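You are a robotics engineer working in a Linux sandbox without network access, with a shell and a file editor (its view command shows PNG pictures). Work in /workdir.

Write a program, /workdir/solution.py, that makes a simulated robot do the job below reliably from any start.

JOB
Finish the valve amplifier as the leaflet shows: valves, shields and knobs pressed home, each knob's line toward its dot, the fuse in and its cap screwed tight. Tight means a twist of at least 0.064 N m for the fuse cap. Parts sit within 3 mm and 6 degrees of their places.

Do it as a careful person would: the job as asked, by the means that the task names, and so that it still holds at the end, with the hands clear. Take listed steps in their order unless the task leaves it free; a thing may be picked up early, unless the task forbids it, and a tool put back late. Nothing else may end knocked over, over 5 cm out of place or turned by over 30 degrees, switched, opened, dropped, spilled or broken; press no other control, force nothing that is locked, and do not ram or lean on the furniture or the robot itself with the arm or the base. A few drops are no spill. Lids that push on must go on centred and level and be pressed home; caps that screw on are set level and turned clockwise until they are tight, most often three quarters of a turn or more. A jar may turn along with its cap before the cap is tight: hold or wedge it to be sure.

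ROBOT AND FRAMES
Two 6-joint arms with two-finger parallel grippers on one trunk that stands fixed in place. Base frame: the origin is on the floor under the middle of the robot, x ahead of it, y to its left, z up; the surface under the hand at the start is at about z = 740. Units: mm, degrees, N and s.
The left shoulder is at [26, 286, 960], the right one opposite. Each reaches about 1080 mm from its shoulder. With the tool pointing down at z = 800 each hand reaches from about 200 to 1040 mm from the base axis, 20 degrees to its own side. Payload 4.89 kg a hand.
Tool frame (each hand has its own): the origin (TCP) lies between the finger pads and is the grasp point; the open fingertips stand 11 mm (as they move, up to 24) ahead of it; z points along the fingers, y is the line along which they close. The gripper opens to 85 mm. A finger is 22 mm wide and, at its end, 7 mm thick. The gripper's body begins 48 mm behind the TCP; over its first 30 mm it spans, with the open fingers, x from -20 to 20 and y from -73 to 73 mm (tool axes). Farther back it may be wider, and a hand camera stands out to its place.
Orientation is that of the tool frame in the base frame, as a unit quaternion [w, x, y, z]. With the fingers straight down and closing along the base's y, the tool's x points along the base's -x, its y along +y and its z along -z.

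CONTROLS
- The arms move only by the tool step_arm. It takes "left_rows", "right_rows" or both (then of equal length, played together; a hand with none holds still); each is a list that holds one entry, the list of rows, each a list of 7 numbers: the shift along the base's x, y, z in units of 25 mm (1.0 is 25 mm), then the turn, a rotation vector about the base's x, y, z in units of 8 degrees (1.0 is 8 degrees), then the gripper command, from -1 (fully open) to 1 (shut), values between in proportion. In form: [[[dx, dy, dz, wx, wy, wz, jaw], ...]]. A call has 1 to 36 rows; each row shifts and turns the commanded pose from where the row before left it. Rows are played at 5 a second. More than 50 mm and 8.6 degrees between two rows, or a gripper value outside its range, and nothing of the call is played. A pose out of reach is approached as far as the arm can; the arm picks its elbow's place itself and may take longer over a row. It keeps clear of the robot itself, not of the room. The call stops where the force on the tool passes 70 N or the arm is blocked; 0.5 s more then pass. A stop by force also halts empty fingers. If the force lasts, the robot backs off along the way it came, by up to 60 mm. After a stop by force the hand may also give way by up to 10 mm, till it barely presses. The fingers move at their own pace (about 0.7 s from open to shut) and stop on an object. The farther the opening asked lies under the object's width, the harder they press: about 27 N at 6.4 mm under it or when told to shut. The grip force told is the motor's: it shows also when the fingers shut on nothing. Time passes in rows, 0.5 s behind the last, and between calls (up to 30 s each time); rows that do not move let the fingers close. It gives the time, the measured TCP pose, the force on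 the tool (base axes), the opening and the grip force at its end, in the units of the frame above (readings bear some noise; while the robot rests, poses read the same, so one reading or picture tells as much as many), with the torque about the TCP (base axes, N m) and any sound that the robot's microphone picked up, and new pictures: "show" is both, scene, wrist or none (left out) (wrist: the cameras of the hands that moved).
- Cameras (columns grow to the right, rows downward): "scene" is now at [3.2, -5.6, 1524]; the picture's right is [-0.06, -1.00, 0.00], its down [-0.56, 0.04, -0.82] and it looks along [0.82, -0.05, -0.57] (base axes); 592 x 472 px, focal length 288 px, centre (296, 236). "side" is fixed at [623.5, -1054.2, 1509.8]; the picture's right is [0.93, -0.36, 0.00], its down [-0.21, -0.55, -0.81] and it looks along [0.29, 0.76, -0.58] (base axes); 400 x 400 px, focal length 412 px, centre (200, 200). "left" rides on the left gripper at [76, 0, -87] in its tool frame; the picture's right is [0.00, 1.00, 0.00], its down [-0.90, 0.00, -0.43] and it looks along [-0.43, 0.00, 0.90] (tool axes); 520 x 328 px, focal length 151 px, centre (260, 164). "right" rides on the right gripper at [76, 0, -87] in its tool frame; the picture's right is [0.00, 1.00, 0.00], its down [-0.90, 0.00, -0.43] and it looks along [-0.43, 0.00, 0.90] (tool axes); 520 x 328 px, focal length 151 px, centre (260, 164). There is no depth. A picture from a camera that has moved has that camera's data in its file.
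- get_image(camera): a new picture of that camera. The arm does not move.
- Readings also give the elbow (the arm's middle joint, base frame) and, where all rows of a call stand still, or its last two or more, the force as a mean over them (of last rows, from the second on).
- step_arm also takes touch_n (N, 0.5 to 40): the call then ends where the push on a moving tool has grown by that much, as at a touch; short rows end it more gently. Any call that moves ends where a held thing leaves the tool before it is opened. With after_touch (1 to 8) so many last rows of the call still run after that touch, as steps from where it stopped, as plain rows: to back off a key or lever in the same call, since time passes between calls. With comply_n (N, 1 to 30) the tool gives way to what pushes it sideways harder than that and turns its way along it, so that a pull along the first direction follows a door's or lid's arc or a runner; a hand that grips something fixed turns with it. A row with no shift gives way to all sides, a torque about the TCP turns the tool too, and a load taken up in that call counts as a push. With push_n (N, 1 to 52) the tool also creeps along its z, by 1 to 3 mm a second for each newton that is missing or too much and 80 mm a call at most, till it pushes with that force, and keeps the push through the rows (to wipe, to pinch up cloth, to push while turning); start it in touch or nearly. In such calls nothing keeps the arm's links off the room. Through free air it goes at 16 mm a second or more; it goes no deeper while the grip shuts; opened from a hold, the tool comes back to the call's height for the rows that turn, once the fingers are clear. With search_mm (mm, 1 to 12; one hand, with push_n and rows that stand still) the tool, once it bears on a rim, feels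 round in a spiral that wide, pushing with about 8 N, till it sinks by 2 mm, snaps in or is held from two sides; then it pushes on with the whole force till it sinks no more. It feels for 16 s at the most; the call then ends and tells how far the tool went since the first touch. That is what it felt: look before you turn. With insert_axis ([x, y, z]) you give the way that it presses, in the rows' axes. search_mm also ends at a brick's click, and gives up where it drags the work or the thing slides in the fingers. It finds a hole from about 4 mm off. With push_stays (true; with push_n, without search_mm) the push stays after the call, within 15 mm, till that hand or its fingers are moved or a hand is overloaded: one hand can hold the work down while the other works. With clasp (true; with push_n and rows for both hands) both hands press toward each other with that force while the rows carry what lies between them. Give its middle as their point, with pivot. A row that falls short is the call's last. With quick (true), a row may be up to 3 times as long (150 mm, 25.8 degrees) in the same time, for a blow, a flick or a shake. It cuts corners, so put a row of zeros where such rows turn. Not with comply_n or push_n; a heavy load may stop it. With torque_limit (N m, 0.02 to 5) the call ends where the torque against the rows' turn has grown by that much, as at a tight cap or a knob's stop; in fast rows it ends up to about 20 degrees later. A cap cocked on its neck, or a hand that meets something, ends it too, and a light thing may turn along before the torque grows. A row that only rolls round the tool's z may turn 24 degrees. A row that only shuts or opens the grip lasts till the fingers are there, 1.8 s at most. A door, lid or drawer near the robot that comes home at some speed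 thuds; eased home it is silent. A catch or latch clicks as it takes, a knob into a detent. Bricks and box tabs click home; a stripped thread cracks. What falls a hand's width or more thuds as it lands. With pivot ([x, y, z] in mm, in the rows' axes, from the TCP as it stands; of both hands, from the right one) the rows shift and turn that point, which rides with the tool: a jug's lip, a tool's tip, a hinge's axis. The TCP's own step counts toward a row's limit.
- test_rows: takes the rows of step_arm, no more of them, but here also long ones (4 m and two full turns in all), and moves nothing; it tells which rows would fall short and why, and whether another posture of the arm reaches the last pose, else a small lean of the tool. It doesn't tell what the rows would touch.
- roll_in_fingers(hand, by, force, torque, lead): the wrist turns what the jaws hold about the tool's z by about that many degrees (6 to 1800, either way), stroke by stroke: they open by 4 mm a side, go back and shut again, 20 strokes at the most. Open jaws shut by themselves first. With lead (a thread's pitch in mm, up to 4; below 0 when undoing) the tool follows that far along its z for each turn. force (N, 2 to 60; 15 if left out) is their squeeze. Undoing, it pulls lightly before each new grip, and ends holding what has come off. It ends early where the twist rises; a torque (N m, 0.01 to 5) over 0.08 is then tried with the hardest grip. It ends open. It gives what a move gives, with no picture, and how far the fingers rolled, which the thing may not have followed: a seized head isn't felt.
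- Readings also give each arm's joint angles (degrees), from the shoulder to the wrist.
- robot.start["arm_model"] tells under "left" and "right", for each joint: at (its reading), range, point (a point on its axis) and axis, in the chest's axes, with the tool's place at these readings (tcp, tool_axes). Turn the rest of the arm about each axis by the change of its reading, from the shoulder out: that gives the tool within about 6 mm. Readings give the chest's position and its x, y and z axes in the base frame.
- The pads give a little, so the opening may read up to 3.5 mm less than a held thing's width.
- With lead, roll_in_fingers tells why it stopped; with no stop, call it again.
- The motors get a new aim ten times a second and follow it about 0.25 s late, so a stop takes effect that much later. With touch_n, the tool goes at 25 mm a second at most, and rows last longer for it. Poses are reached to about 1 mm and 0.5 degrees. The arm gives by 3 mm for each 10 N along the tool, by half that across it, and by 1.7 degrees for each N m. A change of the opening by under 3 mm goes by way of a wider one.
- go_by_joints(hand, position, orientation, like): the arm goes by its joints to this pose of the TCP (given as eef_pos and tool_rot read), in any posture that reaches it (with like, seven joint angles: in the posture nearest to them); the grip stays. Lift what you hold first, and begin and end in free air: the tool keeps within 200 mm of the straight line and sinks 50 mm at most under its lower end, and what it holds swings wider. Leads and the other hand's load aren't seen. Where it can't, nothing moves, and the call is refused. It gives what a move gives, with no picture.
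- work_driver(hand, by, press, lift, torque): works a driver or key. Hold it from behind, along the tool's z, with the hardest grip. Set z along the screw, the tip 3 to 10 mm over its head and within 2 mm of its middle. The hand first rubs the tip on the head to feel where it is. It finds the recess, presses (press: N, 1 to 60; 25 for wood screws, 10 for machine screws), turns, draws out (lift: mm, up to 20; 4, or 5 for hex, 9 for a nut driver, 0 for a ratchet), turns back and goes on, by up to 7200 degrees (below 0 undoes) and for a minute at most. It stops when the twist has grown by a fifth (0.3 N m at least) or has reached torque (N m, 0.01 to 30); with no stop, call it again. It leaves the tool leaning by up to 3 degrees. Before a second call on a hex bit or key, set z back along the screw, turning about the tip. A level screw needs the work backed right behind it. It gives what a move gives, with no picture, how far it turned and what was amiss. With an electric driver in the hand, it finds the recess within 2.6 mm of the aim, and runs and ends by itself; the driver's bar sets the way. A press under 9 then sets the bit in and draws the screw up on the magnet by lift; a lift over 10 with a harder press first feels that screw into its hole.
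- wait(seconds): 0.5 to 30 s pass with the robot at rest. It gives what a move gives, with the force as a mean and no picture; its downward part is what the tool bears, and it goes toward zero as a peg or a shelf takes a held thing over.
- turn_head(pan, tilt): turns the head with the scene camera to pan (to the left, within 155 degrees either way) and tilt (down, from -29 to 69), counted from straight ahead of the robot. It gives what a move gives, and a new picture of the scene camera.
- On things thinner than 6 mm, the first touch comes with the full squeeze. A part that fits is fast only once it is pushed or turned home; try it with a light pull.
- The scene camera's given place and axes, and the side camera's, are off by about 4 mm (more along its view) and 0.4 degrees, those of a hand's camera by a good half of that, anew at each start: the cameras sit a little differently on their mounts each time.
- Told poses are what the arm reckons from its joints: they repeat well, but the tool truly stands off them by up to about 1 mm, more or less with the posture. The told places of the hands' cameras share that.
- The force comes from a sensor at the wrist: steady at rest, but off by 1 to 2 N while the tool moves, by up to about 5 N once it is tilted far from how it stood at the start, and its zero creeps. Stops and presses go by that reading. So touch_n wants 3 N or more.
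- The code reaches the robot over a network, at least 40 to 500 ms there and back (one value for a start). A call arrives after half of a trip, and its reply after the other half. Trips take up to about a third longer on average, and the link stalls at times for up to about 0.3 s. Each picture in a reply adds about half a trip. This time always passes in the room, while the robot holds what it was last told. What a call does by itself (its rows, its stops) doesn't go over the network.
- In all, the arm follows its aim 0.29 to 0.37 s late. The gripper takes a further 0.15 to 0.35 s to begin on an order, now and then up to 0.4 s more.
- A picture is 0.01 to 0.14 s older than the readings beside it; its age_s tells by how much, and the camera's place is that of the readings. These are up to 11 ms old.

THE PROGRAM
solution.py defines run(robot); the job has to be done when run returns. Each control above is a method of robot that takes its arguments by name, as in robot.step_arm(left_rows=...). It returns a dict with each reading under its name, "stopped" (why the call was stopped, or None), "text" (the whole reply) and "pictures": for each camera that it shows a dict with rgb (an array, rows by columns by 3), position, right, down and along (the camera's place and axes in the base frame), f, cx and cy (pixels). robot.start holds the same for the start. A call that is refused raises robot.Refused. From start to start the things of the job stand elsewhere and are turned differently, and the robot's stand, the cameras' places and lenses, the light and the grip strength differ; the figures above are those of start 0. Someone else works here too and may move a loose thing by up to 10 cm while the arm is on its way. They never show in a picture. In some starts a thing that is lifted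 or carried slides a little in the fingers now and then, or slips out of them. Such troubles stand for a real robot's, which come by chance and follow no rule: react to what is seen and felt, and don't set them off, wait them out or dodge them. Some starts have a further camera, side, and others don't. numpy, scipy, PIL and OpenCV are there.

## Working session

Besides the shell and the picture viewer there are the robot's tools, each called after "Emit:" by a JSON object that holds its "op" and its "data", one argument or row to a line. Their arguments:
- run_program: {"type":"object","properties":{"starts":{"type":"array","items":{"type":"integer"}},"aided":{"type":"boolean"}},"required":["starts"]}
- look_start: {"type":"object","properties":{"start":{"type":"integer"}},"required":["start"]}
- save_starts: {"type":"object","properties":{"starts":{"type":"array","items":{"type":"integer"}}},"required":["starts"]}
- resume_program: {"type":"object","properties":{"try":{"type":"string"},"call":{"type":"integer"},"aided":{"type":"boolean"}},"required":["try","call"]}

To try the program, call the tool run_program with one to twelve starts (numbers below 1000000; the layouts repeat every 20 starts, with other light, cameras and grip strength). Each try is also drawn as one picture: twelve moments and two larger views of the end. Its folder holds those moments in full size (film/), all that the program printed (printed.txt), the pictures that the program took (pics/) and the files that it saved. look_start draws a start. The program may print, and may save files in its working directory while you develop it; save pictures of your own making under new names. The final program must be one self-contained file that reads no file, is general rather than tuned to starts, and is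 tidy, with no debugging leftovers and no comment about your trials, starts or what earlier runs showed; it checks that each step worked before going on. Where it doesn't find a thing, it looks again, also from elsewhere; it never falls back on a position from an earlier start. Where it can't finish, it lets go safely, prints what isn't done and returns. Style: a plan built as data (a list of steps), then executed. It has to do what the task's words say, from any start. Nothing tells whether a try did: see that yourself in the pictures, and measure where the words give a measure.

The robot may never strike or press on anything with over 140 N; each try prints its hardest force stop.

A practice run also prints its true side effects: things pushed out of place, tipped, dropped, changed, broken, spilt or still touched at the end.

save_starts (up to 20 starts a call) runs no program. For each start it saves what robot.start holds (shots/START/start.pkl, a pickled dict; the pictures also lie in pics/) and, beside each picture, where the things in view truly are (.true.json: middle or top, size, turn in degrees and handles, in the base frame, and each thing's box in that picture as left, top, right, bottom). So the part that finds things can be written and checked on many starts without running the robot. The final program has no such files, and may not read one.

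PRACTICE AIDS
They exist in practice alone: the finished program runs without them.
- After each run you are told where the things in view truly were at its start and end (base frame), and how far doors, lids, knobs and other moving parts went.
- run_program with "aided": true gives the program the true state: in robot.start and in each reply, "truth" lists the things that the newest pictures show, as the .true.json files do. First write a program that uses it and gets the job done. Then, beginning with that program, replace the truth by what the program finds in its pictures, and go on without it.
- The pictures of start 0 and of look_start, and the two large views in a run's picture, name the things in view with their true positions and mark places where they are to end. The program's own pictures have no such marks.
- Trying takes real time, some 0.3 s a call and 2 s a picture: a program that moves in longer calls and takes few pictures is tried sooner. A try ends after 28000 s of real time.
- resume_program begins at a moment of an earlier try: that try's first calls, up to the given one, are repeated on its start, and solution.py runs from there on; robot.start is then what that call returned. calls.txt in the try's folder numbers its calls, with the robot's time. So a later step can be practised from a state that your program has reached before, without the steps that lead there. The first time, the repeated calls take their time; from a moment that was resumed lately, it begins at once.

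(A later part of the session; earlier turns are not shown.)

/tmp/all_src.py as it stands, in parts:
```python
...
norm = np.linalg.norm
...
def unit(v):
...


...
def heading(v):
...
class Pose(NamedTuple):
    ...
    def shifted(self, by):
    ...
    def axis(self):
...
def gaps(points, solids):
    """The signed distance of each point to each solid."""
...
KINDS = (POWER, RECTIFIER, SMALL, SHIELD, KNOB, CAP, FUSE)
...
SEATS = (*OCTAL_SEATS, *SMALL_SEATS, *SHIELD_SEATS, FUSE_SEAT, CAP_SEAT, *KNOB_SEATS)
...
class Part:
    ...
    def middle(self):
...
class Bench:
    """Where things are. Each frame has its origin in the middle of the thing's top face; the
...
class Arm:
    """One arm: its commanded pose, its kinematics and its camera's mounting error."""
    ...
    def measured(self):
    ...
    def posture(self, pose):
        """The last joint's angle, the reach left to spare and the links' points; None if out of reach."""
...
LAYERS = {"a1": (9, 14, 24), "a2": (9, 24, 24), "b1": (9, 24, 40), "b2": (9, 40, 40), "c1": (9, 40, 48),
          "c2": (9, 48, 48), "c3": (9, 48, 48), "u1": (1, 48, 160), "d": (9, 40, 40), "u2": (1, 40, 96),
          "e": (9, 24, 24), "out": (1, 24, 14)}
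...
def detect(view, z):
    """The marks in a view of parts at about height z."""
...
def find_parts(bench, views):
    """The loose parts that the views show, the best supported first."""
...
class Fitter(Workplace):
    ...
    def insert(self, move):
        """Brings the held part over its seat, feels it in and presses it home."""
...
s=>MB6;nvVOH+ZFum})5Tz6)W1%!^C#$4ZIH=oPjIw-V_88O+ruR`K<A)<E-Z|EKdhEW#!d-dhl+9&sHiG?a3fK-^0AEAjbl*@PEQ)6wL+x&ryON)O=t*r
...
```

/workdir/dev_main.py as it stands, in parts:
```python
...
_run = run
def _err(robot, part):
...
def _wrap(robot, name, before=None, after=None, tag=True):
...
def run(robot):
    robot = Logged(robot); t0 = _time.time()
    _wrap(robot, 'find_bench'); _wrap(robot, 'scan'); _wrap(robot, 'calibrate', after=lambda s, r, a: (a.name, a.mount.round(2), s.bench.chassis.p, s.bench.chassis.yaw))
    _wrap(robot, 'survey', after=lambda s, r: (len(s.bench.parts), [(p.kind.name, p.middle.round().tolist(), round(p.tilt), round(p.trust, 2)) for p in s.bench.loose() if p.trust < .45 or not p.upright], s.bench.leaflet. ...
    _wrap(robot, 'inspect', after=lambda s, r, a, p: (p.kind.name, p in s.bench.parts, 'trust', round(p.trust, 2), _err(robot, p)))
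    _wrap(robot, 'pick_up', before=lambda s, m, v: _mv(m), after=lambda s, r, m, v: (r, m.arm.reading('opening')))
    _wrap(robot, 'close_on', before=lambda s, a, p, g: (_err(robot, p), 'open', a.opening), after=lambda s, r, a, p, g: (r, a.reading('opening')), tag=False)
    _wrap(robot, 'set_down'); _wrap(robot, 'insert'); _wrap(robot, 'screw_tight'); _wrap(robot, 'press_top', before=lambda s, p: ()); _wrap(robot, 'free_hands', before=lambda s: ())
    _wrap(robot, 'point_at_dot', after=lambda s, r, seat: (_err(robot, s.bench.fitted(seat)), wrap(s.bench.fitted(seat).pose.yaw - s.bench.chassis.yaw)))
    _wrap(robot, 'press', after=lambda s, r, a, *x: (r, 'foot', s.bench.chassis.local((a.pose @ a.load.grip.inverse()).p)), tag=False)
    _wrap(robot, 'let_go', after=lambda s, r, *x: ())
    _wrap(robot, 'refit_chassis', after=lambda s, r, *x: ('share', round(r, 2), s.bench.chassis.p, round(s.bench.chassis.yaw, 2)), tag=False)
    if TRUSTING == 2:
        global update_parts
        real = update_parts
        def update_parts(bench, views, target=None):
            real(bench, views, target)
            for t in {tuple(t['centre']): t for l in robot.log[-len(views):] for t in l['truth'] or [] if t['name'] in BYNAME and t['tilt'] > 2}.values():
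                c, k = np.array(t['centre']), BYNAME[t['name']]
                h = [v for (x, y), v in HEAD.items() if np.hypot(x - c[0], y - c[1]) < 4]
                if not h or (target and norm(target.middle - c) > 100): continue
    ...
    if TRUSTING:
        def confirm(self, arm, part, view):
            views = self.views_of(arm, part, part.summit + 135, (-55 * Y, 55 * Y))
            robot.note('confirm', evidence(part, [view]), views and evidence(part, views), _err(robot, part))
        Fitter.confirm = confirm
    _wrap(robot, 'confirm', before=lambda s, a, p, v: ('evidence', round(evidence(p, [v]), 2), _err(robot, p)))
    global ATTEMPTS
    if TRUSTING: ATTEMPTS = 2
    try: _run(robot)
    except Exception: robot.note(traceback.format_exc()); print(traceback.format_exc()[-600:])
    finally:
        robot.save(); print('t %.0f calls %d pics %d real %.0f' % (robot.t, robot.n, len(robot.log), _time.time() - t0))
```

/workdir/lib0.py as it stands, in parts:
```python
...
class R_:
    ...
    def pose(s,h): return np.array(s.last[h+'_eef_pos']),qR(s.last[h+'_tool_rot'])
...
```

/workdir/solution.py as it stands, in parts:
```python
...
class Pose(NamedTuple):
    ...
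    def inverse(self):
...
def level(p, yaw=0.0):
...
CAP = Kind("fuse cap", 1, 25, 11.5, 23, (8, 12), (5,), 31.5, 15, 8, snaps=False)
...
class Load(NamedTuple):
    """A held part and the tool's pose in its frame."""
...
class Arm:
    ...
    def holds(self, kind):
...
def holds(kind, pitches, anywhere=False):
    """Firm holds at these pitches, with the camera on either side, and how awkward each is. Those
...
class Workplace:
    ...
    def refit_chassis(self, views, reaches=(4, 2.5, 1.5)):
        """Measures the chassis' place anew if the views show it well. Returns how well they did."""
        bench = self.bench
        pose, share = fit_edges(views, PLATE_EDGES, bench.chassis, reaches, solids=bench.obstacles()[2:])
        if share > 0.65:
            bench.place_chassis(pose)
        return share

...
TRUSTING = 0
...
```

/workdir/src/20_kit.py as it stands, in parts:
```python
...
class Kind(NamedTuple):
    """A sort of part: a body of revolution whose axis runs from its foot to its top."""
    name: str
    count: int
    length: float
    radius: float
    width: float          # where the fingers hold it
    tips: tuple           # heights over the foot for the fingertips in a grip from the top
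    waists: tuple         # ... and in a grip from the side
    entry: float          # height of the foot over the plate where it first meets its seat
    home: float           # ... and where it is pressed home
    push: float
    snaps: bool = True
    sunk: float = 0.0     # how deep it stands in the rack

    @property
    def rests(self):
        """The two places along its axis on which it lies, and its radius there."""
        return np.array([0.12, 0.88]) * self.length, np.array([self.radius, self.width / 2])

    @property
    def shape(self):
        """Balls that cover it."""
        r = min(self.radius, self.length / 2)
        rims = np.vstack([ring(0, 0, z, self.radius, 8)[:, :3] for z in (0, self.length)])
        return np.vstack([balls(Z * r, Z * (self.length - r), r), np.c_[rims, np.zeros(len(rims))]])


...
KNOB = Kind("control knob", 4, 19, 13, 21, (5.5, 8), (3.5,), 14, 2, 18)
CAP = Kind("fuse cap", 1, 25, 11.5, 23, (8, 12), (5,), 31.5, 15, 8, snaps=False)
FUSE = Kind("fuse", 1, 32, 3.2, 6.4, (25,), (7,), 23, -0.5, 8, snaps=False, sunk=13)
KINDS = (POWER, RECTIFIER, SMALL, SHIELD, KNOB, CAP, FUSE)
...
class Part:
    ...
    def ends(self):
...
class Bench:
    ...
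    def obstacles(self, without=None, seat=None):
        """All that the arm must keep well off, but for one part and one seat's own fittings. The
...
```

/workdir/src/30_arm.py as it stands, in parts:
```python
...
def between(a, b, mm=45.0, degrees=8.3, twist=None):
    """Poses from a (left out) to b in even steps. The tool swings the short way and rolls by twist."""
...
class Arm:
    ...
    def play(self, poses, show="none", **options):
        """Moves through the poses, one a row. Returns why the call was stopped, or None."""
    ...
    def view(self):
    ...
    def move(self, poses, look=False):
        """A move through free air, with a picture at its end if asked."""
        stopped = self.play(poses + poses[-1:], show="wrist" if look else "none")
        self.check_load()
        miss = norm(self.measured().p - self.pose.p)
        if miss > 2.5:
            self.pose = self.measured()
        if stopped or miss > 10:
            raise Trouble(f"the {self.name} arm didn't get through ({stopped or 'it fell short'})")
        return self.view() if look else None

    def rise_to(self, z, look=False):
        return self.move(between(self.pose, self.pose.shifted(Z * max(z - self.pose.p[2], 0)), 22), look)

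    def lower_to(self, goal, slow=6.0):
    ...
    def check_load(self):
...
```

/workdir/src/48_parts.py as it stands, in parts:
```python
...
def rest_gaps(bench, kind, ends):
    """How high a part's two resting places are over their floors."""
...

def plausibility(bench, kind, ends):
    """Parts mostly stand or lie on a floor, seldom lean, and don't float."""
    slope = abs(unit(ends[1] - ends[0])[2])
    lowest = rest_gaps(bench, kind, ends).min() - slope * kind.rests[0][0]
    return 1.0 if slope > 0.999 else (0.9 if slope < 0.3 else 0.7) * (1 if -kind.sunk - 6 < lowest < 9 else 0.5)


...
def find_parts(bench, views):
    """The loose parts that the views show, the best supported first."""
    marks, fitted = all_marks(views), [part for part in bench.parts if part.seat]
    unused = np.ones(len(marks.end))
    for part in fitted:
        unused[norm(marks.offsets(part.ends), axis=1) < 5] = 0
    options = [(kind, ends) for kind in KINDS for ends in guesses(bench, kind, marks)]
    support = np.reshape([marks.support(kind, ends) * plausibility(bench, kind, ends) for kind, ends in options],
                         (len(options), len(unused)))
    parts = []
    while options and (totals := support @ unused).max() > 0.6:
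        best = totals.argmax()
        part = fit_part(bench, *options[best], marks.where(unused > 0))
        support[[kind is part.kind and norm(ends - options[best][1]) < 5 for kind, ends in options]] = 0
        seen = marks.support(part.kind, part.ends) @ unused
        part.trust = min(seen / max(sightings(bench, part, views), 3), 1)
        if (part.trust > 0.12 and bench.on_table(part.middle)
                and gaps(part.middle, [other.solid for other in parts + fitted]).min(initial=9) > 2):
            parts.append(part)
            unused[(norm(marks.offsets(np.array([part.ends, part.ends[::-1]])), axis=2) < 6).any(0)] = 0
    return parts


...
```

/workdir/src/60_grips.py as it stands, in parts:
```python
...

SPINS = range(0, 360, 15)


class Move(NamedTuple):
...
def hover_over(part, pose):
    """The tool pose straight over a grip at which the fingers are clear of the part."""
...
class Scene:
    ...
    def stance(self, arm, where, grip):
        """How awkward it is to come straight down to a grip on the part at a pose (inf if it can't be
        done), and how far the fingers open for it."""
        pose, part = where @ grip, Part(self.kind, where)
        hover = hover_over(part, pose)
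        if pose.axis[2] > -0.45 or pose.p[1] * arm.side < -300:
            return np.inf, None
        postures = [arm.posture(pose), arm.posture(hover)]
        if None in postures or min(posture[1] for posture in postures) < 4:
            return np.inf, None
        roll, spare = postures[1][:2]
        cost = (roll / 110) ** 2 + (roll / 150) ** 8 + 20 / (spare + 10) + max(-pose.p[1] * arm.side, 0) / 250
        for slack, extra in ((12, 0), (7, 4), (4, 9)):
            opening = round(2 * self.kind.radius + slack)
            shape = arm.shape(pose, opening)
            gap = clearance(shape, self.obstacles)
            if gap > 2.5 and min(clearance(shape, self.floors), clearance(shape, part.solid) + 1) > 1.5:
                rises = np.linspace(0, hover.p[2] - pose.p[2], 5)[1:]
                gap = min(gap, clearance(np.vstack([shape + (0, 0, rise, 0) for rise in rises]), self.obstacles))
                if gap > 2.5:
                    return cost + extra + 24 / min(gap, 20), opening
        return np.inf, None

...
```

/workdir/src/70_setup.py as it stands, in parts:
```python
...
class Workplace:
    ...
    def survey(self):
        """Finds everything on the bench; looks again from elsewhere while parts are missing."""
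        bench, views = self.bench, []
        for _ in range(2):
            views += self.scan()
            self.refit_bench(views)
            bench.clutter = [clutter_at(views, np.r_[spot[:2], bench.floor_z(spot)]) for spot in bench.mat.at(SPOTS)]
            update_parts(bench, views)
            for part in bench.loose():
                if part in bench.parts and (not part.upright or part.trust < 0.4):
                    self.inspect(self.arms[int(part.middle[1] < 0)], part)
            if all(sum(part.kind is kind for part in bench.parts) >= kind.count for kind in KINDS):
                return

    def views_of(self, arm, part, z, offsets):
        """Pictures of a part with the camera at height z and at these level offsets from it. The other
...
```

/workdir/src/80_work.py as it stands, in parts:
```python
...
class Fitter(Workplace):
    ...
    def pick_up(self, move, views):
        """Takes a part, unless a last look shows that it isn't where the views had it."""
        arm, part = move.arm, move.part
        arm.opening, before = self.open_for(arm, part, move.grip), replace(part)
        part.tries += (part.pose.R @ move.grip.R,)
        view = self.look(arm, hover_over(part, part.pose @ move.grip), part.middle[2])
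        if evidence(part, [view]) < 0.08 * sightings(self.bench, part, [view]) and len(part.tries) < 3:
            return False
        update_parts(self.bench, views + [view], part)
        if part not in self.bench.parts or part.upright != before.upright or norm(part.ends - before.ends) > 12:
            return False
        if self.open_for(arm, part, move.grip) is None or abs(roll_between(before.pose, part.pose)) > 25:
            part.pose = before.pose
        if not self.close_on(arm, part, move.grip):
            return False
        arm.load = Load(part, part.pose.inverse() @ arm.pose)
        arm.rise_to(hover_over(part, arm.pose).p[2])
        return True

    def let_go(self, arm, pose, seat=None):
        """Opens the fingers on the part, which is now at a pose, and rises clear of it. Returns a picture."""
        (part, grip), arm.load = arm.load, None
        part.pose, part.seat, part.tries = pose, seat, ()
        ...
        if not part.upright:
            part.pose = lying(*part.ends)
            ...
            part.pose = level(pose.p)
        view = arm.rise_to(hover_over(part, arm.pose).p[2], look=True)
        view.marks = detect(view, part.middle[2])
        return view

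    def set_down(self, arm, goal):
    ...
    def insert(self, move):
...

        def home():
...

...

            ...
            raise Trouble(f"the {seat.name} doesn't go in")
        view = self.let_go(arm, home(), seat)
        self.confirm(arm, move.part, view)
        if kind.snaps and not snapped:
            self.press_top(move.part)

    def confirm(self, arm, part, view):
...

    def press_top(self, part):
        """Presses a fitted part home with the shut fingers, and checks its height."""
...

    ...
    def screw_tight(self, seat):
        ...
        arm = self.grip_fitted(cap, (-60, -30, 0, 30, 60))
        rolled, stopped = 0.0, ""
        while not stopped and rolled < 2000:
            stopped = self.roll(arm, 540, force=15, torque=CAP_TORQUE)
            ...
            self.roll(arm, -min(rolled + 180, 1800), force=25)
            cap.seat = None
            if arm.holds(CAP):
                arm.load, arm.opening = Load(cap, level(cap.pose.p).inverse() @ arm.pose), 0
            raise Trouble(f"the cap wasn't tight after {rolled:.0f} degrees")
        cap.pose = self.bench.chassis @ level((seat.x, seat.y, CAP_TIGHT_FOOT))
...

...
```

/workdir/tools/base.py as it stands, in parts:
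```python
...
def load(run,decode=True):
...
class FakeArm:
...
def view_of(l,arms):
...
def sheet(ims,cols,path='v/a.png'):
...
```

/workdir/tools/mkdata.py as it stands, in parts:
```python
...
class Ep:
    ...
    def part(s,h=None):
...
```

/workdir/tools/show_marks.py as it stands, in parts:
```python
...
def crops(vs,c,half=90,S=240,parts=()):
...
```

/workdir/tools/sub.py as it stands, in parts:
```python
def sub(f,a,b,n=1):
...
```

```bash
cd /workdir && cat tools/base.py; cat > /tmp/body.py <<'E'
import sys; sys.path.insert(0,'tools')
from base import *
import pickle,glob
st=pickle.load(open('shots/0/start.pkl','rb'))
class R: start=st
arms={n:Arm(R,n) for n in ('left','right')}
print(arms['left'].hand,arms['left'].knuckle,arms['left'].offset,arms['left'].base)
rows=[]
for f in sorted(glob.glob('runs/01[3-6]_*/extra.pkl')):
    e=pickle.load(open(f,'rb'))
    for c in e['calls']:
        for n,a in arms.items():
            a.reply=c[4]; P=a.measured(); po=a.posture(P)
            body=any('body' in x and x.startswith(n) for x in c[5])
            if po is None:
                if body: print('none',f,c[0])
                continue
            w,co,en,el=po[2]
            if body: print(f,c[0],n,P.p,P.axis.round(2),w.round(),co.round(),en.round(),el.round(),[x[:140] for x in c[5]])
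            else: rows.append((min(np.hypot(*w[:2]),np.hypot(*co[:2]),np.hypot(*en[:2])),f,c[0],n,w.round(),co.round(),en.round()))
rows.sort(key=lambda r:r[0])
for r in rows[:12]: print(r)
E
python3 /tmp/body.py
```

```text
import pickle,glob,types,sys,os,time
os.chdir('/workdir')
_src=''.join(open(f).read() for f in sorted(glob.glob('src/*.py')))+open('dev_log.py').read()
open('/tmp/all_src.py','w').write(_src)
exec(compile(_src,'/tmp/all_src.py','exec'))
def load(run,decode=True):
    log=pickle.load(open(run+'/log.pkl','rb')); ex=pickle.load(open(run+'/extra.pkl','rb'))
    for l in log:
        if decode and l['pic']['rgb'] is None: l['pic']['rgb']=cv2.imdecode(l['pic']['jpg'],1)
    return log,ex
class FakeArm:
    def __init__(s,name,mount=None): s.name=name; s.mount=np.zeros(6) if mount is None else mount.copy()
    reading=Arm.reading; measured=Arm.measured
def fake_arms(mounts=None,run=None):
    return {n:FakeArm(n,mounts[run,n] if mounts else None) for n in('left','right')}
def view_of(l,arms):
    a=arms[l['cam']]; a.reply=l['read']; return View(l['pic'],a)
def true_chassis(log):
    for l in log:
        for t in l['truth'] or []:
            if t['name']=='amplifier chassis': return level((*t['centre'][:2],794),t['yaw'])
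def sheet(ims,cols,path='v/a.png'):
    h=max(i.shape[0] for i in ims); w=max(i.shape[1] for i in ims)
    rows=(len(ims)+cols-1)//cols; out=np.zeros((rows*h,cols*w,3),np.uint8)
    for k,i in enumerate(ims): out[k//cols*h:k//cols*h+i.shape[0],k%cols*w:k%cols*w+i.shape[1]]=np.clip(i,0,255)
    cv2.imwrite(path,out[...,::-1])
STATIC=sorted(glob.glob('runs/009_*')+glob.glob('runs/010_*')+glob.glob('runs/011_*'),key=lambda r:int(r.split('start')[1]))
HEAD={(975,177):-3,(931,211):-1,(547,-157):179,(770,209):-90,(568,268):178,(571,-222):-179,(658,-400):97,(494,398):184,(755,-357):-88,(734,-460):-88,(835,-286):-12,(941,-295):0,
(505,89):181,(547,-149):180,(712,-446):-88,(748,116):-89,(820,341):52,(881,223):-1,(788,-428):-105,(639,450):92,(954,-230):2,(934,-165):-5,(480,-167):178,(677,-357):-69}
def part_of(t,extra={}):
    k=BYNAME[t['name']]; c=np.array(t['centre']); h=t['yaw']-90; known=t['tilt']<3 or t['tilt']>177
    for (x,y),v in {**HEAD,**extra}.items():
        if np.hypot(x-c[0],y-c[1])<4 and not known: h=v; known=True
    R=turn(Z*h)@turn(Y*t['tilt']) if t['tilt'] else turn(Z*t['yaw'])
    if t['tilt']==0:
        for z in (740,749,753,759):
            if abs(c[2]-k.length/2-z)<1.1: c[2]=z+k.length/2
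    p=Part(k,Pose(c-R[:,2]*k.length/2,R)); p.known=known; p.yaw=t['yaw']; return p
def true_parts(log):
    seen={}
    for l in log:
        for t in l['truth']:
            if t['name'] in BYNAME:
                key=next((k for k in seen if k[0]==t['name'] and norm(np.subtract(k[1],t['centre']))<5),(t['name'],tuple(t['centre'])))
                seen.setdefault(key,t)
    return [part_of(t) for t in seen.values()]
242.00003521126322 100.00683866620278 -134.12328000000005 [ 59.9 419.9 960. ]
runs/015_start66/extra.pkl 28 left [723.7 587.5 891.7] [-0.    0.85 -0.53] [ 725.  382. 1020.] [628. 368. 998.] [609. 501. 998.] [ 338.  461. 1279.] ["left hand out of reach, approached as far as the arm can: row 14 (row 14: the arm would meet the robot's body; short by 7.0 mm and 4.0 degre"]
runs/016_start98/extra.pkl 151 left [377.5  26.8 831.8] [ 0.75 -0.44 -0.5 ] [197. 133. 953.] [158. 165. 867.] [243. 268. 867.] [ 298.  223. 1252.] ["left hand out of reach, approached as far as the arm can: row 19 (row 19: the arm would meet the robot's body; short by 8.0 mm and 0.0 degre"]
runs/016_start98/extra.pkl 152 left [377.3  27.2 830. ] [ 0.75 -0.44 -0.5 ] [196. 133. 951.] [157. 165. 865.] [243. 268. 865.] [ 299.  221. 1250.] ["left hand out of reach, approached as far as the arm can: row 2 (row 2: the arm would meet the robot's body; short by 4.0 mm and 0.0 degrees"]
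(np.float64(139.11825235139676), 'runs/015_start65/extra.pkl', 108, 'right', array([183.,  95., 977.]), array([139.,  11., 945.]), array([257., -52., 945.]))
(np.float64(139.1325211056793), 'runs/015_start65/extra.pkl', 106, 'right', array([183.,  95., 940.]), array([139.,  12., 908.]), array([257., -52., 908.]))
(np.float64(139.1325211056793), 'runs/015_start65/extra.pkl', 107, 'right', array([183.,  95., 940.]), array([139.,  12., 908.]), array([257., -52., 908.]))
(np.float64(139.2497272899741), 'runs/015_start65/extra.pkl', 105, 'right', array([183.,  95., 967.]), array([139.,  12., 935.]), array([257., -51., 935.]))
(np.float64(146.40036608030843), 'runs/015_start71/extra.pkl', 329, 'right', array([ 189.,  116., 1006.]), array([143.,  29., 986.]), array([262., -33., 986.]))
(np.float64(157.39579395705297), 'runs/015_start71/extra.pkl', 87, 'right', array([210.,  63., 964.]), array([156., -21., 957.]), array([269., -94., 957.]))
(np.float64(157.66694063573965), 'runs/015_start71/extra.pkl', 89, 'right', array([210.,  63., 939.]), array([156., -21., 932.]), array([269., -94., 932.]))
(np.float64(157.93502800006212), 'runs/015_start71/extra.pkl', 90, 'right', array([210.,  62., 981.]), array([156., -22., 974.]), array([269., -94., 974.]))
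(np.float64(158.01505487835533), 'runs/015_start71/extra.pkl', 88, 'right', array([210.,  62., 940.]), array([157., -21., 932.]), array([269., -94., 932.]))
(np.float64(159.1700896678328), 'runs/015_start70/extra.pkl', 441, 'left', array([ 210.,  -88., 1083.]), array([ 159.,   -4., 1063.]), array([ 274.,   65., 1063.]))
(np.float64(169.30305577084403), 'runs/015_start71/extra.pkl', 328, 'right', array([ 202.,  152., 1042.]), array([ 157.,   63., 1033.]), array([ 276.,    2., 1033.]))
(np.float64(169.34080254691426), 'runs/015_start63/extra.pkl', 147, 'right', array([ 200.,  136., 1203.]), array([ 159.,   58., 1157.]), array([ 278.,   -4., 1157.]))
```

```bash
cd /workdir && cat tools/show_marks.py; cat tools/ev_parts.py; tail -3 nets/v5.log
```

```text
"""show_marks RUN x y z [tag] : crops around a point in each view with the marks"""
exec(open('/workdir/tools/base.py').read())
mounts=pickle.load(open('v/mounts.pkl','rb'))
def crops(vs,c,half=90,S=240,parts=()):
    ims=[]
    for v in vs:
        eye=v.camera.p
        if not v.shows(v.project(c),80) or norm((c-eye)[:2])>1.5*(eye[2]-c[2]): continue
        g=ground_grid(c[:2]-half,c[:2]+half-.01,2*half/S,c[2]); im=np.clip(v.sample(v.project(g)),0,255).astype(np.uint8).copy()
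        px=lambda p:tuple(np.round((eye[:2]+(p-eye)[:2]*(c[2]-eye[2])/(p-eye)[2]-c[:2]+half)*S/2/half).astype(int).tolist())
        for e,r,s in zip(v.marks.end,v.marks.ray,v.marks.scores):
            q=px(eye+r); cv2.circle(im,q,2,(255,0,0) if e else (0,255,0),-1); cv2.putText(im,'PRsSKCF'[s.argmax()]+'%d'%(s.max()*10),(q[0]+4,q[1]),0,.4,(255,255,0),1)
        for p in parts: cv2.line(im,px(p.ends[0]),px(p.ends[1]),(0,255,255),1); cv2.circle(im,px(p.ends[1]),4,(0,255,255),1)
        ims.append(im)
    return ims
if __name__=='__main__':
    ims=[]
    for a in sys.argv[1:]:
        n,x,y,z,tag=a.split(','); run=[r for r in STATIC if r.endswith('t'+n)][0]; log,ex=load(run); arms=fake_arms(mounts,run)
        vs=[view_of(l,arms) for l in log if l['tag']==tag]
        for v in vs: v.marks=detect(v,775)
        ims+=crops(vs,np.array([x,y,z],float))[:10]
    sheet(ims,5)
"""ev_parts.py NET|- RUN... : finds parts in scans and in groups of close shots, against the episodes"""
import sys; sys.argv_=sys.argv[1:]; _n=__name__; __name__='x'
exec(open('/workdir/tools/mkdata.py').read()); __name__=_n
import collections
if sys.argv[1]!='-':
    P=pickle.load(open(sys.argv[1],'rb')); weights=lambda: {n:(P[n],P[n+'_b']) for n in LAYERS}
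stat=collections.defaultdict(list); V=os.environ.get('V')
def judge(p,parts,off):
    c=[q for q in parts if norm(q.middle-off-p.middle)<20]
    if not c: return 'missed',None
    q=min(c,key=lambda q:norm(q.middle-off-p.middle)+10*(q.kind is not p.kind))
    if q.kind is not p.kind: return 'kind',q
    a=angle_between(q.pose.axis,p.pose.axis); a=min(a,180-a) if p.kind is FUSE else a
    if a>140: return 'flip',q
    if a>25 or q.upright!=p.upright and p.tilt<170: return 'turn',q
    return ('ok' if norm(q.middle-off-p.middle)<4 and a<4+200/p.kind.length else 'rough'),q
for run in sys.argv[2:]:
    log,ex,ch,leaflet,arms,off=setup(run); eps=episodes(log,ex); saved=pickle.load(open('eps/'+run[5:]+'.pkl','rb'))
    for e,s in zip(eps,saved): e.h,e.known=s['h'],s['known']
    groups=[]; log=[l for l in log if l['truth']]
    for tag,g in itertools.groupby(log,key=lambda l:l['tag']):
        g=list(g)
        if tag=='scan': groups+=[('scan',g[i:i+18]) for i in range(0,len(g)-12,18)][:2]
        if tag=='shot' and len(g)>=4: groups.append(('shot',g[-4:]))
        if tag=='inspect' and 2<=len(g)<=5: groups.append(('insp',g))
    for tag,g in groups:
        st=ex['state']; bench=Bench(**{k:Pose(*v) for k,v in st['bench'].items()}); o=np.mean([off[l['cam']] for l in g],0)
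        truth=[(e,e.part()) for e,s in present(g[-1],eps) if s and e.first<=g[0]['call']+(tag=='scan')*999 or s and e.k is FUSE]
        truth+=[(e,e.part()) for e in {e for l in g for e in l['eps']} if all(e is not t for t,_ in truth)]
        for e,p in truth:
            s=next((s for s in SEATS if s.kind is p.kind and norm((ch.at((s.x,s.y,0))-p.middle)[:2])<5 and p.upright),None)
            if s: p.seat=s; bench.parts.append(replace(p,pose=p.pose.shifted(o)))
        views=[view(l,arms) for l in g]
        if tag!='scan':
            ray=[v.camera for v in views]; call=g[0]['call']
            if tag=='shot':
                c,k,goal=max((p for p in ex['placed'] if p[0]<call),key=lambda p:p[0]); aim=Pose(*goal).p; c=[t for t in truth if t[0].k is KINDS[k]]
            else: aim=np.mean([v.camera.p for v in views],0); c=[t for t in truth if not t[1].seat]
            if not c: continue
            target=min(c,key=lambda t:norm((t[1].middle-aim)[:2]))
            if norm((target[1].middle-aim)[:2])>120 or target[0].first>call: continue
        for v in views: v.marks=detect(v,774 if tag=='scan' else target[1].middle[2])
        update_parts(bench,views); parts=bench.loose()
        for e,p in truth if tag=='scan' else [target]:
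            if p.seat or not e.known or e.c[2]<700: continue
            res,q=judge(p,parts,o); how='up' if p.upright else 'flip' if p.tilt>170 else 'lying'
            stat[tag,how,p.kind.name].append((res,q and q.trust))
            if V and res!='ok' and (tag!='scan' or res!='rough'): print(run[5:],tag,g[0]['call'],'ep',eps.index(e),p.kind.name,e.c,e.tilt,res,q and (q.kind.name,(q.middle-o-p.middle).round(1),round(q.tilt),round(angle_between(q.pose.axis,p.pose.axis)),round(q.trust,2)))
        for q in parts:
            if all(norm(q.middle-p.middle)>20 for e,p in truth) and (tag=='scan' or norm((q.middle-target[1].middle)[:2])<150):
                stat[tag,'ghost',q.kind.name].append(('ghost',q.trust))
                if V: print(run[5:],tag,g[0]['call'],'ghost',q.kind.name,q.middle.round(),round(q.tilt),round(q.trust,2))
pickle.dump(dict(stat),open(os.environ['OUT'],'wb'))
1000 rel 0.340 75s
1250 rel 0.320 93s
1500 rel 0.321 114s
```

```bash
cd /workdir && cat > tools/at.py <<'E'
"""at.py RUN FROM TO x y z [NET] : crops with marks of the views between two calls, and the parts found there"""
_n=__name__; __name__='x'
exec(open('/workdir/tools/show_marks.py').read())
run,a,b=sys.argv[1],int(sys.argv[2]),int(sys.argv[3]); c=np.array(sys.argv[4:7],float)
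if len(sys.argv)>7:
    P=pickle.load(open(sys.argv[7],'rb')); weights=lambda: {n:(P[n],P[n+'_b']) for n in LAYERS}
log,ex=load(run); ls=[l for l in log if a<=l['call']<=b]; st=ls[0]['state']
arms={n:FakeArm(n,m) for n,m in st['mounts'].items()}
SEATN={s.name:s for s in SEATS}
def bench_of(st):
    b=Bench(**{k:Pose(*v) for k,v in st['bench'].items()})
    b.parts=[Part(KINDS[k],Pose(*p),SEATN.get(s),trust=t) for k,p,s,h,t in st['parts']]; return b
bench=bench_of(st)
vs=[view_of(l,arms) for l in ls]
for v in vs: v.marks=detect(v,c[2])
parts=[p for p in find_parts(bench,vs) if norm(p.middle-c)<150]
for p in parts: print(p.kind.name,p.middle.round(1),round(p.tilt),round(heading(p.pose.axis)),round(p.trust,2))
print('known',[(p.kind.name,p.middle.round().tolist(),round(p.tilt),round(p.trust,2)) for p in bench.parts if norm(p.middle-c)<150])
print('truth',[(t['name'],t['centre'],t['tilt'],t['yaw']) for t in ls[-1]['truth'] or [] if norm(np.subtract(t['centre'],c))<150])
sheet(crops(vs,c,half=100,S=330,parts=parts)[:12],4)
E
python3 tools/at.py runs/016_start84 33 38 770 209 798; python3 tools/at.py runs/016_start84 63 64 770 209 798 >/tmp/o.txt; cat /tmp/o.txt; cp v/a.png v/b.png;  python3 tools/at.py runs/016_start84 33 38 770 209 798 >/dev/null; python3 -c "
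import cv2,numpy as np
a=cv2.imread('v/a.png');b=cv2.imread('v/b.png');cv2.imwrite('v/a.png',np.vstack([a,b]))"
```

```text
small valve [735.1 324.8 787.9] 0 0 0.92
small valve [864.2 325.2 787.9] 0 0 0.93
small valve [799.5 324.6 787.9] 0 0 0.67
power valve [770.4 207.4 795. ] 20 -98 0.6
fuse [687.5 296.4 768.7] 0 0 0.84
fuse [695.6 289.5 768.7] 0 0 0.15
power valve [848.8 115.2 842.6] 0 0 0.16
known [('small valve', [799.0, 326.0, 788.0], 0, np.float64(0.82)), ('fuse', [688.0, 296.0, 769.0], 0, np.float64(0.8)), ('small valve', [735.0, 326.0, 788.0], 0, np.float64(0.78)), ('power valve', [771.0, 207.0, 794.0], 20, np.float64(0.7))]
truth [('power valve', [770.0, 209.0, 798.0], 24, 101.0), ('small valve', [735.0, 325.0, 788.0], 0, -90.0), ('small valve', [800.0, 325.0, 788.0], 0, -90.0), ('valve rack', [785.0, 295.0, 757.0], 0, -90.0)]
small valve [799.5 325.2 787.9] 0 0 0.9
small valve [735.2 325.1 787.9] 0 0 0.86
power valve [789.4 146.5 827.5] 75 117 0.57
fuse [689.1 294.5 768.7] 0 0 0.59
known [('power valve', [818.0, 93.0, 843.0], 0, np.float64(0.84)), ('small valve', [799.0, 326.0, 788.0], 0, np.float64(0.82)), ('small valve', [735.0, 326.0, 788.0], 0, np.float64(0.78)), ('fuse', [687.0, 296.0, 769.0], 0, np.float64(0.77)), ('power valve', [770.0, 207.0, 795.0], 19, np.float64(0.55))]
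truth [('amplifier fuse', [688.0, 295.0, 769.0], 0, -90.0), ('power valve', [770.0, 209.0, 798.0], 24, 101.0), ('power valve', [818.0, 92.0, 844.0], 0, -53.0), ('small valve', [735.0, 325.0, 788.0], 0, -90.0), ('small valve', [800.0, 325.0, 788.0], 0, -90.0), ('valve rack', [785.0, 295.0, 757.0], 0, -90.0)]
```

View /workdir/v/a.png

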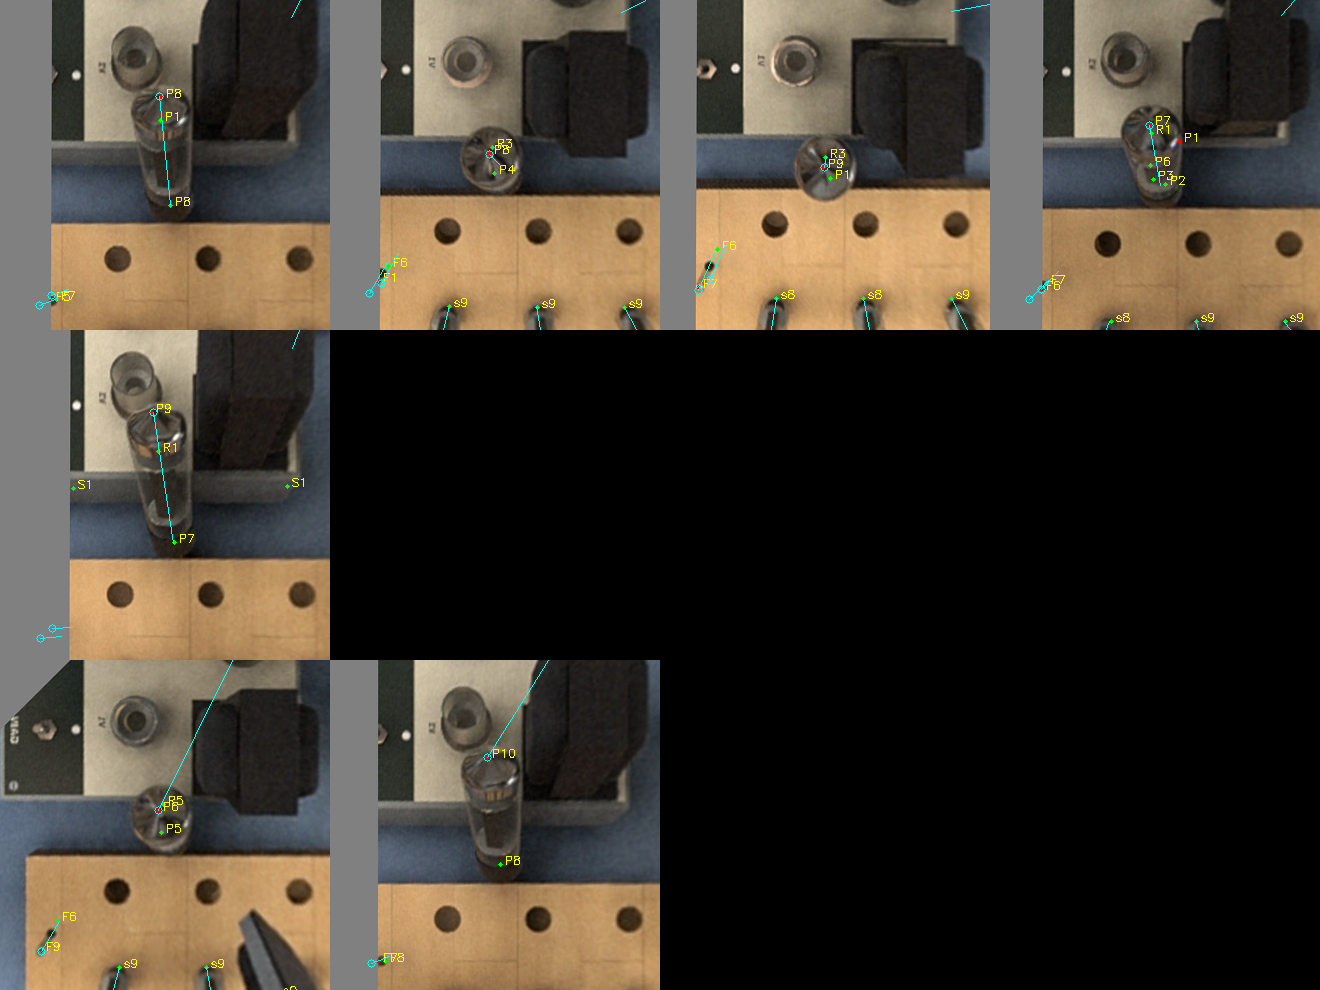

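```bash
cd /workdir && cat tools/sub.py && python3 - <<'E'
import sys; sys.path.insert(0,'tools')
from sub import sub
sub('src/30_arm.py','''        stopped = self.play(poses + poses[-1:], show="wrist" if look else "none")
        self.check_load()
        miss = norm(self.measured().p - self.pose.p)
        if miss > 2.5:
            self.pose = self.measured()
        if stopped or miss > 10:
''','''        for _ in range(2):
            stopped = self.play(poses + poses[-1:], show="wrist" if look else "none")
            self.check_load()
            miss = norm(self.measured().p - poses[-1].p)
            if stopped or miss < 2.5:
                break
            self.pose = self.measured()
            if miss > 25:
                break
            poses = between(self.pose, poses[-1], 15)
        if stopped or miss > 10:
''')
sub('src/30_arm.py','''    def rise_to(self, z, look=False):
        return self.move(between(self.pose, self.pose.shifted(Z * max(z - self.pose.p[2], 0)), 22), look)
''','''    def rise_to(self, z):
        self.move(between(self.pose, self.pose.shifted(Z * max(z - self.pose.p[2], 0)), 22))
''')
sub('src/48_parts.py','''def plausibility(bench, kind, ends):
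    """Parts mostly stand or lie on a floor, seldom lean, and don't float."""
    slope = abs(unit(ends[1] - ends[0])[2])
    lowest = rest_gaps(bench, kind, ends).min() - slope * kind.rests[0][0]
    return 1.0 if slope > 0.999 else (0.9 if slope < 0.3 else 0.7) * (1 if -kind.sunk - 6 < lowest < 9 else 0.5)
''','''def plausibility(bench, kind, ends, solids):
    """Parts mostly stand or lie on a floor and seldom lean. They don't float or pass through solids."""
    slope = abs(unit(ends[1] - ends[0])[2])
    if slope > 0.999:
        return 1.0
    lowest = rest_gaps(bench, kind, ends).min() - slope * kind.rests[0][0]
    return ((0.9 if slope < 0.3 else 0.7) * (1 if -kind.sunk - 6 < lowest < 9 else 0.5)
            * (gaps(np.linspace(*ends, 7), solids).min() > -3))
''')
sub('src/48_parts.py','''    support = np.reshape([marks.support(kind, ends) * plausibility(bench, kind, ends) for kind, ends in options],
                         (len(options), len(unused)))
''','''    solids = replace(bench, parts=fitted).obstacles()[5:]
    support = np.reshape([marks.support(kind, ends) * plausibility(bench, kind, ends, solids) for kind, ends in options],
                         (len(options), len(unused)))
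''')
sub('src/60_grips.py','''        roll, spare = postures[1][:2]
        cost = (roll / 110) ** 2 + (roll / 150) ** 8 + 20 / (spare + 10) + max(-pose.p[1] * arm.side, 0) / 250
''','''        roll, spare, links = postures[1]
        cost = ((roll / 110) ** 2 + (roll / 150) ** 8 + 20 / (spare + 10) + max(-pose.p[1] * arm.side, 0) / 250
                + max(TRUNK_ROOM - links[1][0], 0) / 10)
''')
sub('src/60_grips.py','''SPINS = range(0, 360, 15)
''','''SPINS = range(0, 360, 15)
TRUNK_ROOM = 210.0    # the wrist is best kept this far ahead of the trunk's middle
''')
sub('src/80_work.py','''        """Opens the fingers on the part, which is now at a pose, and rises clear of it. Returns a picture."""''','''        """Opens the fingers on the part, which is now at a pose, and rises clear of it."""''')
sub('src/80_work.py','''        view = arm.rise_to(hover_over(part, arm.pose).p[2], look=True)
        view.marks = detect(view, part.middle[2])
        return view
''','''        arm.rise_to(hover_over(part, arm.pose).p[2])
''')
s=open('src/80_work.py').read()
a=s.index('        view = self.let_go(arm, home(), seat)'); b=s.index('    def press_top')
s=s[:a]+'''        self.let_go(arm, home(), seat)
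        if not snapped:
            self.press_top(move.part)

'''+s[b:]
open('src/80_work.py','w').write(s)
sub('src/20_kit.py','''    snaps: bool = True
''','')
sub('src/20_kit.py','15, 8, snaps=False)','15, 8)')
sub('src/20_kit.py','8, snaps=False, sunk=13)','8, sunk=13)')
E
sed -n '/def obstacles/,/def seat_pose/p' src/20_kit.py; grep -n "snaps\|look=True" src/*.py | cut -c1-160
```

```text
def sub(f,a,b,n=1):
    s=open(f).read(); assert s.count(a)>=1,(f,a); open(f,'w').write(s.replace(a,b,n))
    def obstacles(self, without=None, seat=None):
        """All that the arm must keep well off, but for one part and one seat's own fittings. The
        room on both sides of the table counts as furnished."""
        sheet = self.leaflet @ Pose(np.zeros(3), turn(-X * LEAFLET_SLOPE))
        solids = [box(frame, (-x, -y, -300), (x, y, -4)) for frame, x, y in self.slabs()[2:]]
        solids += [box(sheet, (-211, -4, 0), (211, 8, 300)),
                   box(self.leaflet, (-211, 0, 0), (211, 195, 4)),
                   box(self.leaflet, (-211, 60, 0), (211, 195, 120)),
                   box(self.chassis, (-162, 27, 0), (-101, 89, 57)),
                   box(self.chassis, (101, 27, 0), (162, 89, 57)),
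                   box(self.mat, (735, -1000, -700), (1500, 1000, 235)),
                   box(self.mat, (-1500, -1000, -700), (-735, 1000, 235))]
        fittings = ((OCTAL_SEATS, 11.5, 18), (SMALL_SEATS, 18, 14), ((FUSE_SEAT,), 23, 9), (KNOB_SEATS, 14, 5))
        solids += [rod(self.chassis @ level((s.x, s.y, 0)), height, radius)
                   for seats, height, radius in fittings for s in seats if not s.shares(seat)]
        return np.array(solids + [part.solid for part in self.parts
                                  if part is not without and not (part.seat and part.seat.shares(seat))])

    def seat_pose(self, seat):
src/70_setup.py:27:    def move_both(self, paths, look=True):
src/70_setup.py:60:        view = self.go(arm, goal, look=True)
src/70_setup.py:88:                views.append(self.go(arm, pose, look=True))
src/80_work.py:84:        if self.refit_chassis([self.go(arm, place(depth + 22), look=True)]) < 0.2:
src/80_work.py:148:        self.refit_chassis([arm.move([arm.pose], look=True)])
```

```bash
cd /workdir && python3 - <<'E'
import sys,re; sys.path.insert(0,'tools')
from sub import sub
sub('src/48_parts.py','obstacles()[5:]','obstacles()[2:]')
sub('src/80_work.py','''        rolled, stopped = 0.0, ""
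''','''        load, rolled, stopped = Load(cap, cap.pose.inverse() @ arm.pose), 0.0, ""
''')
sub('src/80_work.py','''            cap.seat = None
            if arm.holds(CAP):
                arm.load, arm.opening = Load(cap, level(cap.pose.p).inverse() @ arm.pose), 0
''','''            if arm.holds(CAP):
                cap.seat, arm.load, arm.opening = None, load, 0
''')
s=open('dev_main.py').read()
a=s.index('    if TRUSTING == 2:'); b=s.index('    try: _run(robot)')
s=s[:a]+'''    if TRUSTING: exec(TRUSTING, globals(), dict(robot=robot))
'''+s[b:]
s=s.replace("_wrap(robot, 'press_top', before=lambda s, p: ())","_wrap(robot, 'press_top', before=lambda s, p: (p.kind.name, _err(robot, p)), after=lambda s, r, p: ())")
open('dev_main.py','w').write(s)
E
cat > build.sh <<'E'
#!/bin/sh
# build.sh [dev [HOOKFILE]] : src -> solution.py
cd /workdir; cat src/*.py > solution.py
[ "$1" = dev ] && { python3 -c "import sys;print('TRUSTING =',repr(open(sys.argv[1]).read() if len(sys.argv)>1 else ''))" $2; cat dev_log.py dev_main.py; } >> solution.py
python3 -m py_compile solution.py && wc -l solution.py
E
./build.sh dev; python3 tools/at.py runs/016_start84 63 64 770 209 798; tail -2 nets/v5.log
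```

```text
2540 solution.py
small valve [799.5 325.2 787.9] 0 0 0.9
small valve [735.2 325.1 787.9] 0 0 0.86
fuse [689.1 294.5 768.7] 0 0 0.59
power valve [770.  206.9 793.4] 21 -99 0.65
known [('power valve', [818.0, 93.0, 843.0], 0, np.float64(0.84)), ('small valve', [799.0, 326.0, 788.0], 0, np.float64(0.82)), ('small valve', [735.0, 326.0, 788.0], 0, np.float64(0.78)), ('fuse', [687.0, 296.0, 769.0], 0, np.float64(0.77)), ('power valve', [770.0, 207.0, 795.0], 19, np.float64(0.55))]
truth [('amplifier fuse', [688.0, 295.0, 769.0], 0, -90.0), ('power valve', [770.0, 209.0, 798.0], 24, 101.0), ('power valve', [818.0, 92.0, 844.0], 0, -53.0), ('small valve', [735.0, 325.0, 788.0], 0, -90.0), ('small valve', [800.0, 325.0, 788.0], 0, -90.0), ('valve rack', [785.0, 295.0, 757.0], 0, -90.0)]
4000 rel 0.315 288s
4250 rel 0.313 307s
```

```bash
cd /workdir && while pgrep -f tools/train.py >/dev/null && [ "$(pgrep -fc 'tools/train.py nets')" -gt 1 ]; do sleep 15; done; tail -3 nets/v5.log
```

```text
Still running in the background as job /tmp/bash_jobs.1000/6a64bcd785f1 (pid 6773).
```

```bash
cd /workdir && kill -- -$(cat /tmp/bash_jobs.1000/6a64bcd785f1/pid); tail -1 nets/v5.log; (while kill -0 6435 2>/dev/null; do sleep 10; done; tail -3 nets/v5.log; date)
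```

```text
21000 rel 0.281 1494s
Still running in the background as job /tmp/bash_jobs.1000/3ea105aeb1a8 (pid 7227).
```

```bash
cd /workdir && tail -8 nets/v5.log; cat tools/ev2.sh; python3 tools/pack.py nets/v5.pkl; echo v5; tools/ev2.sh - runs/015_start79 runs/013_start53; echo v4; tools/ev2.sh nets/v4.pkl runs/015_start79 runs/013_start53
```

```text
78250 rel 0.189 5986s
78500 rel 0.200 6002s
78750 rel 0.186 6020s
79000 rel 0.183 6036s
79250 rel 0.186 6054s
79500 rel 0.192 6071s
79750 rel 0.200 6089s
80000 rel 0.194 6107s
#!/bin/bash
# ev2.sh NET RUN... : both CPUs, merged table
cd /workdir; export OPENBLAS_NUM_THREADS=1; N=$1; shift; R=$(echo "$@" | tr ' ' '\n')
OUT=/tmp/sa.pkl V=1 python3 tools/ev_parts.py $N $(echo "$R" | awk 'NR%2') > /tmp/a.txt 2>&1 & OUT=/tmp/sb.pkl V=1 python3 tools/ev_parts.py $N $(echo "$R" | awk 'NR%2==0') > /tmp/b.txt 2>&1; wait
python3 - <<'P'
import pickle,collections,numpy as np
S=collections.defaultdict(list)
for f in('/tmp/sa.pkl','/tmp/sb.pkl'):
    for (tag,how,k),v in pickle.load(open(f,'rb')).items(): S['scan' if tag=='scan' else 'near',how,k if how=='lying' else '']+=v
for k in sorted(S):
    T=[t for r,t in S[k] if t]; print(*k,dict(collections.Counter(r for r,t in S[k])),np.percentile(T,(0,50,100)).round(2) if T else '')
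P
89355
v5
near ghost  {'ghost': 2} [0.13 0.16 0.2 ]
near lying control knob {'ok': 4} [0.65 0.77 0.81]
near lying fuse cap {'ok': 1} [0.51 0.51 0.51]
near lying rectifier valve {'ok': 2} [0.46 0.54 0.62]
near lying small valve {'ok': 3} [0.47 0.58 0.62]
near lying valve shield {'ok': 4} [0.27 0.32 0.37]
near up  {'ok': 13} [0.31 0.64 0.78]
scan lying control knob {'ok': 5, 'missed': 2} [0.65 0.91 1.  ]
scan lying fuse cap {'flip': 1, 'missed': 1} [0.54 0.54 0.54]
scan lying power valve {'ok': 3} [0.46 0.59 0.59]
scan lying rectifier valve {'ok': 1, 'missed': 1} [0.54 0.54 0.54]
scan lying small valve {'ok': 2} [0.65 0.68 0.71]
scan lying valve shield {'ok': 5, 'flip': 1, 'missed': 2} [0.27 0.35 0.41]
scan up  {'ok': 48} [0.42 0.84 1.  ]
v4
near ghost  {'ghost': 4} [0.19 0.23 0.27]
near lying control knob {'ok': 4} [0.52 0.65 0.73]
near lying fuse cap {'ok': 1} [0.48 0.48 0.48]
near lying rectifier valve {'ok': 2} [0.37 0.42 0.47]
near lying small valve {'ok': 3} [0.31 0.34 0.4 ]
near lying valve shield {'ok': 4} [0.45 0.54 0.66]
near up  {'ok': 13} [0.41 0.74 0.8 ]
scan ghost  {'ghost': 2} [0.14 0.18 0.21]
scan lying control knob {'ok': 5, 'missed': 2} [0.62 0.72 1.  ]
scan lying fuse cap {'ok': 1, 'missed': 1} [0.61 0.61 0.61]
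scan lying power valve {'ok': 3} [0.3  0.36 0.39]
scan lying rectifier valve {'ok': 1, 'missed': 1} [0.44 0.44 0.44]
scan lying small valve {'ok': 2} [0.48 0.54 0.59]
scan lying valve shield {'ok': 5, 'flip': 1, 'missed': 2} [0.44 0.56 1.  ]
scan up  {'ok': 48} [0.65 0.85 1.  ]
```

```bash
cd /workdir && cat /tmp/a.txt /tmp/b.txt | cut -c1-170; ./build.sh dev
```

```text
015_start79 shot 42 ghost valve shield [ 546. -246.  772.] 180 0.27
015_start79 scan 153 ep 23 valve shield [416. 189. 755.] 90 flip ('valve shield', array([1. , 1.1, 0.1]), 90, 180, np.float64(0.47))
015_start79 scan 281 ep 15 rectifier valve [ 451. -174.  755.] 91 missed None
015_start79 scan 281 ep 23 valve shield [416. 189. 755.] 90 missed None
015_start79 scan 281 ep 19 control knob [460.  -4. 752.] 99 missed None
015_start79 scan 281 ep 20 control knob [471. -52. 752.] 99 missed None
015_start79 scan 281 ep 21 fuse cap [439.  58. 752.] 90 missed None
015_start79 scan 281 ghost valve shield [949.   2. 772.] 0 0.21
015_start79 shot 304 ghost fuse [601. 567. 756.] 0 0.21
015_start79 shot 390 ghost valve shield [ 482. -267.  772.] 0 0.25
013_start53 insp 50 ghost fuse [745. -29. 797.] 90 0.19
013_start53 scan 205 ep 31 valve shield [490.  39. 755.] 90 missed None
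013_start53 scan 205 ghost valve shield [533.   0. 770.] 0 0.14
2544 solution.py
```

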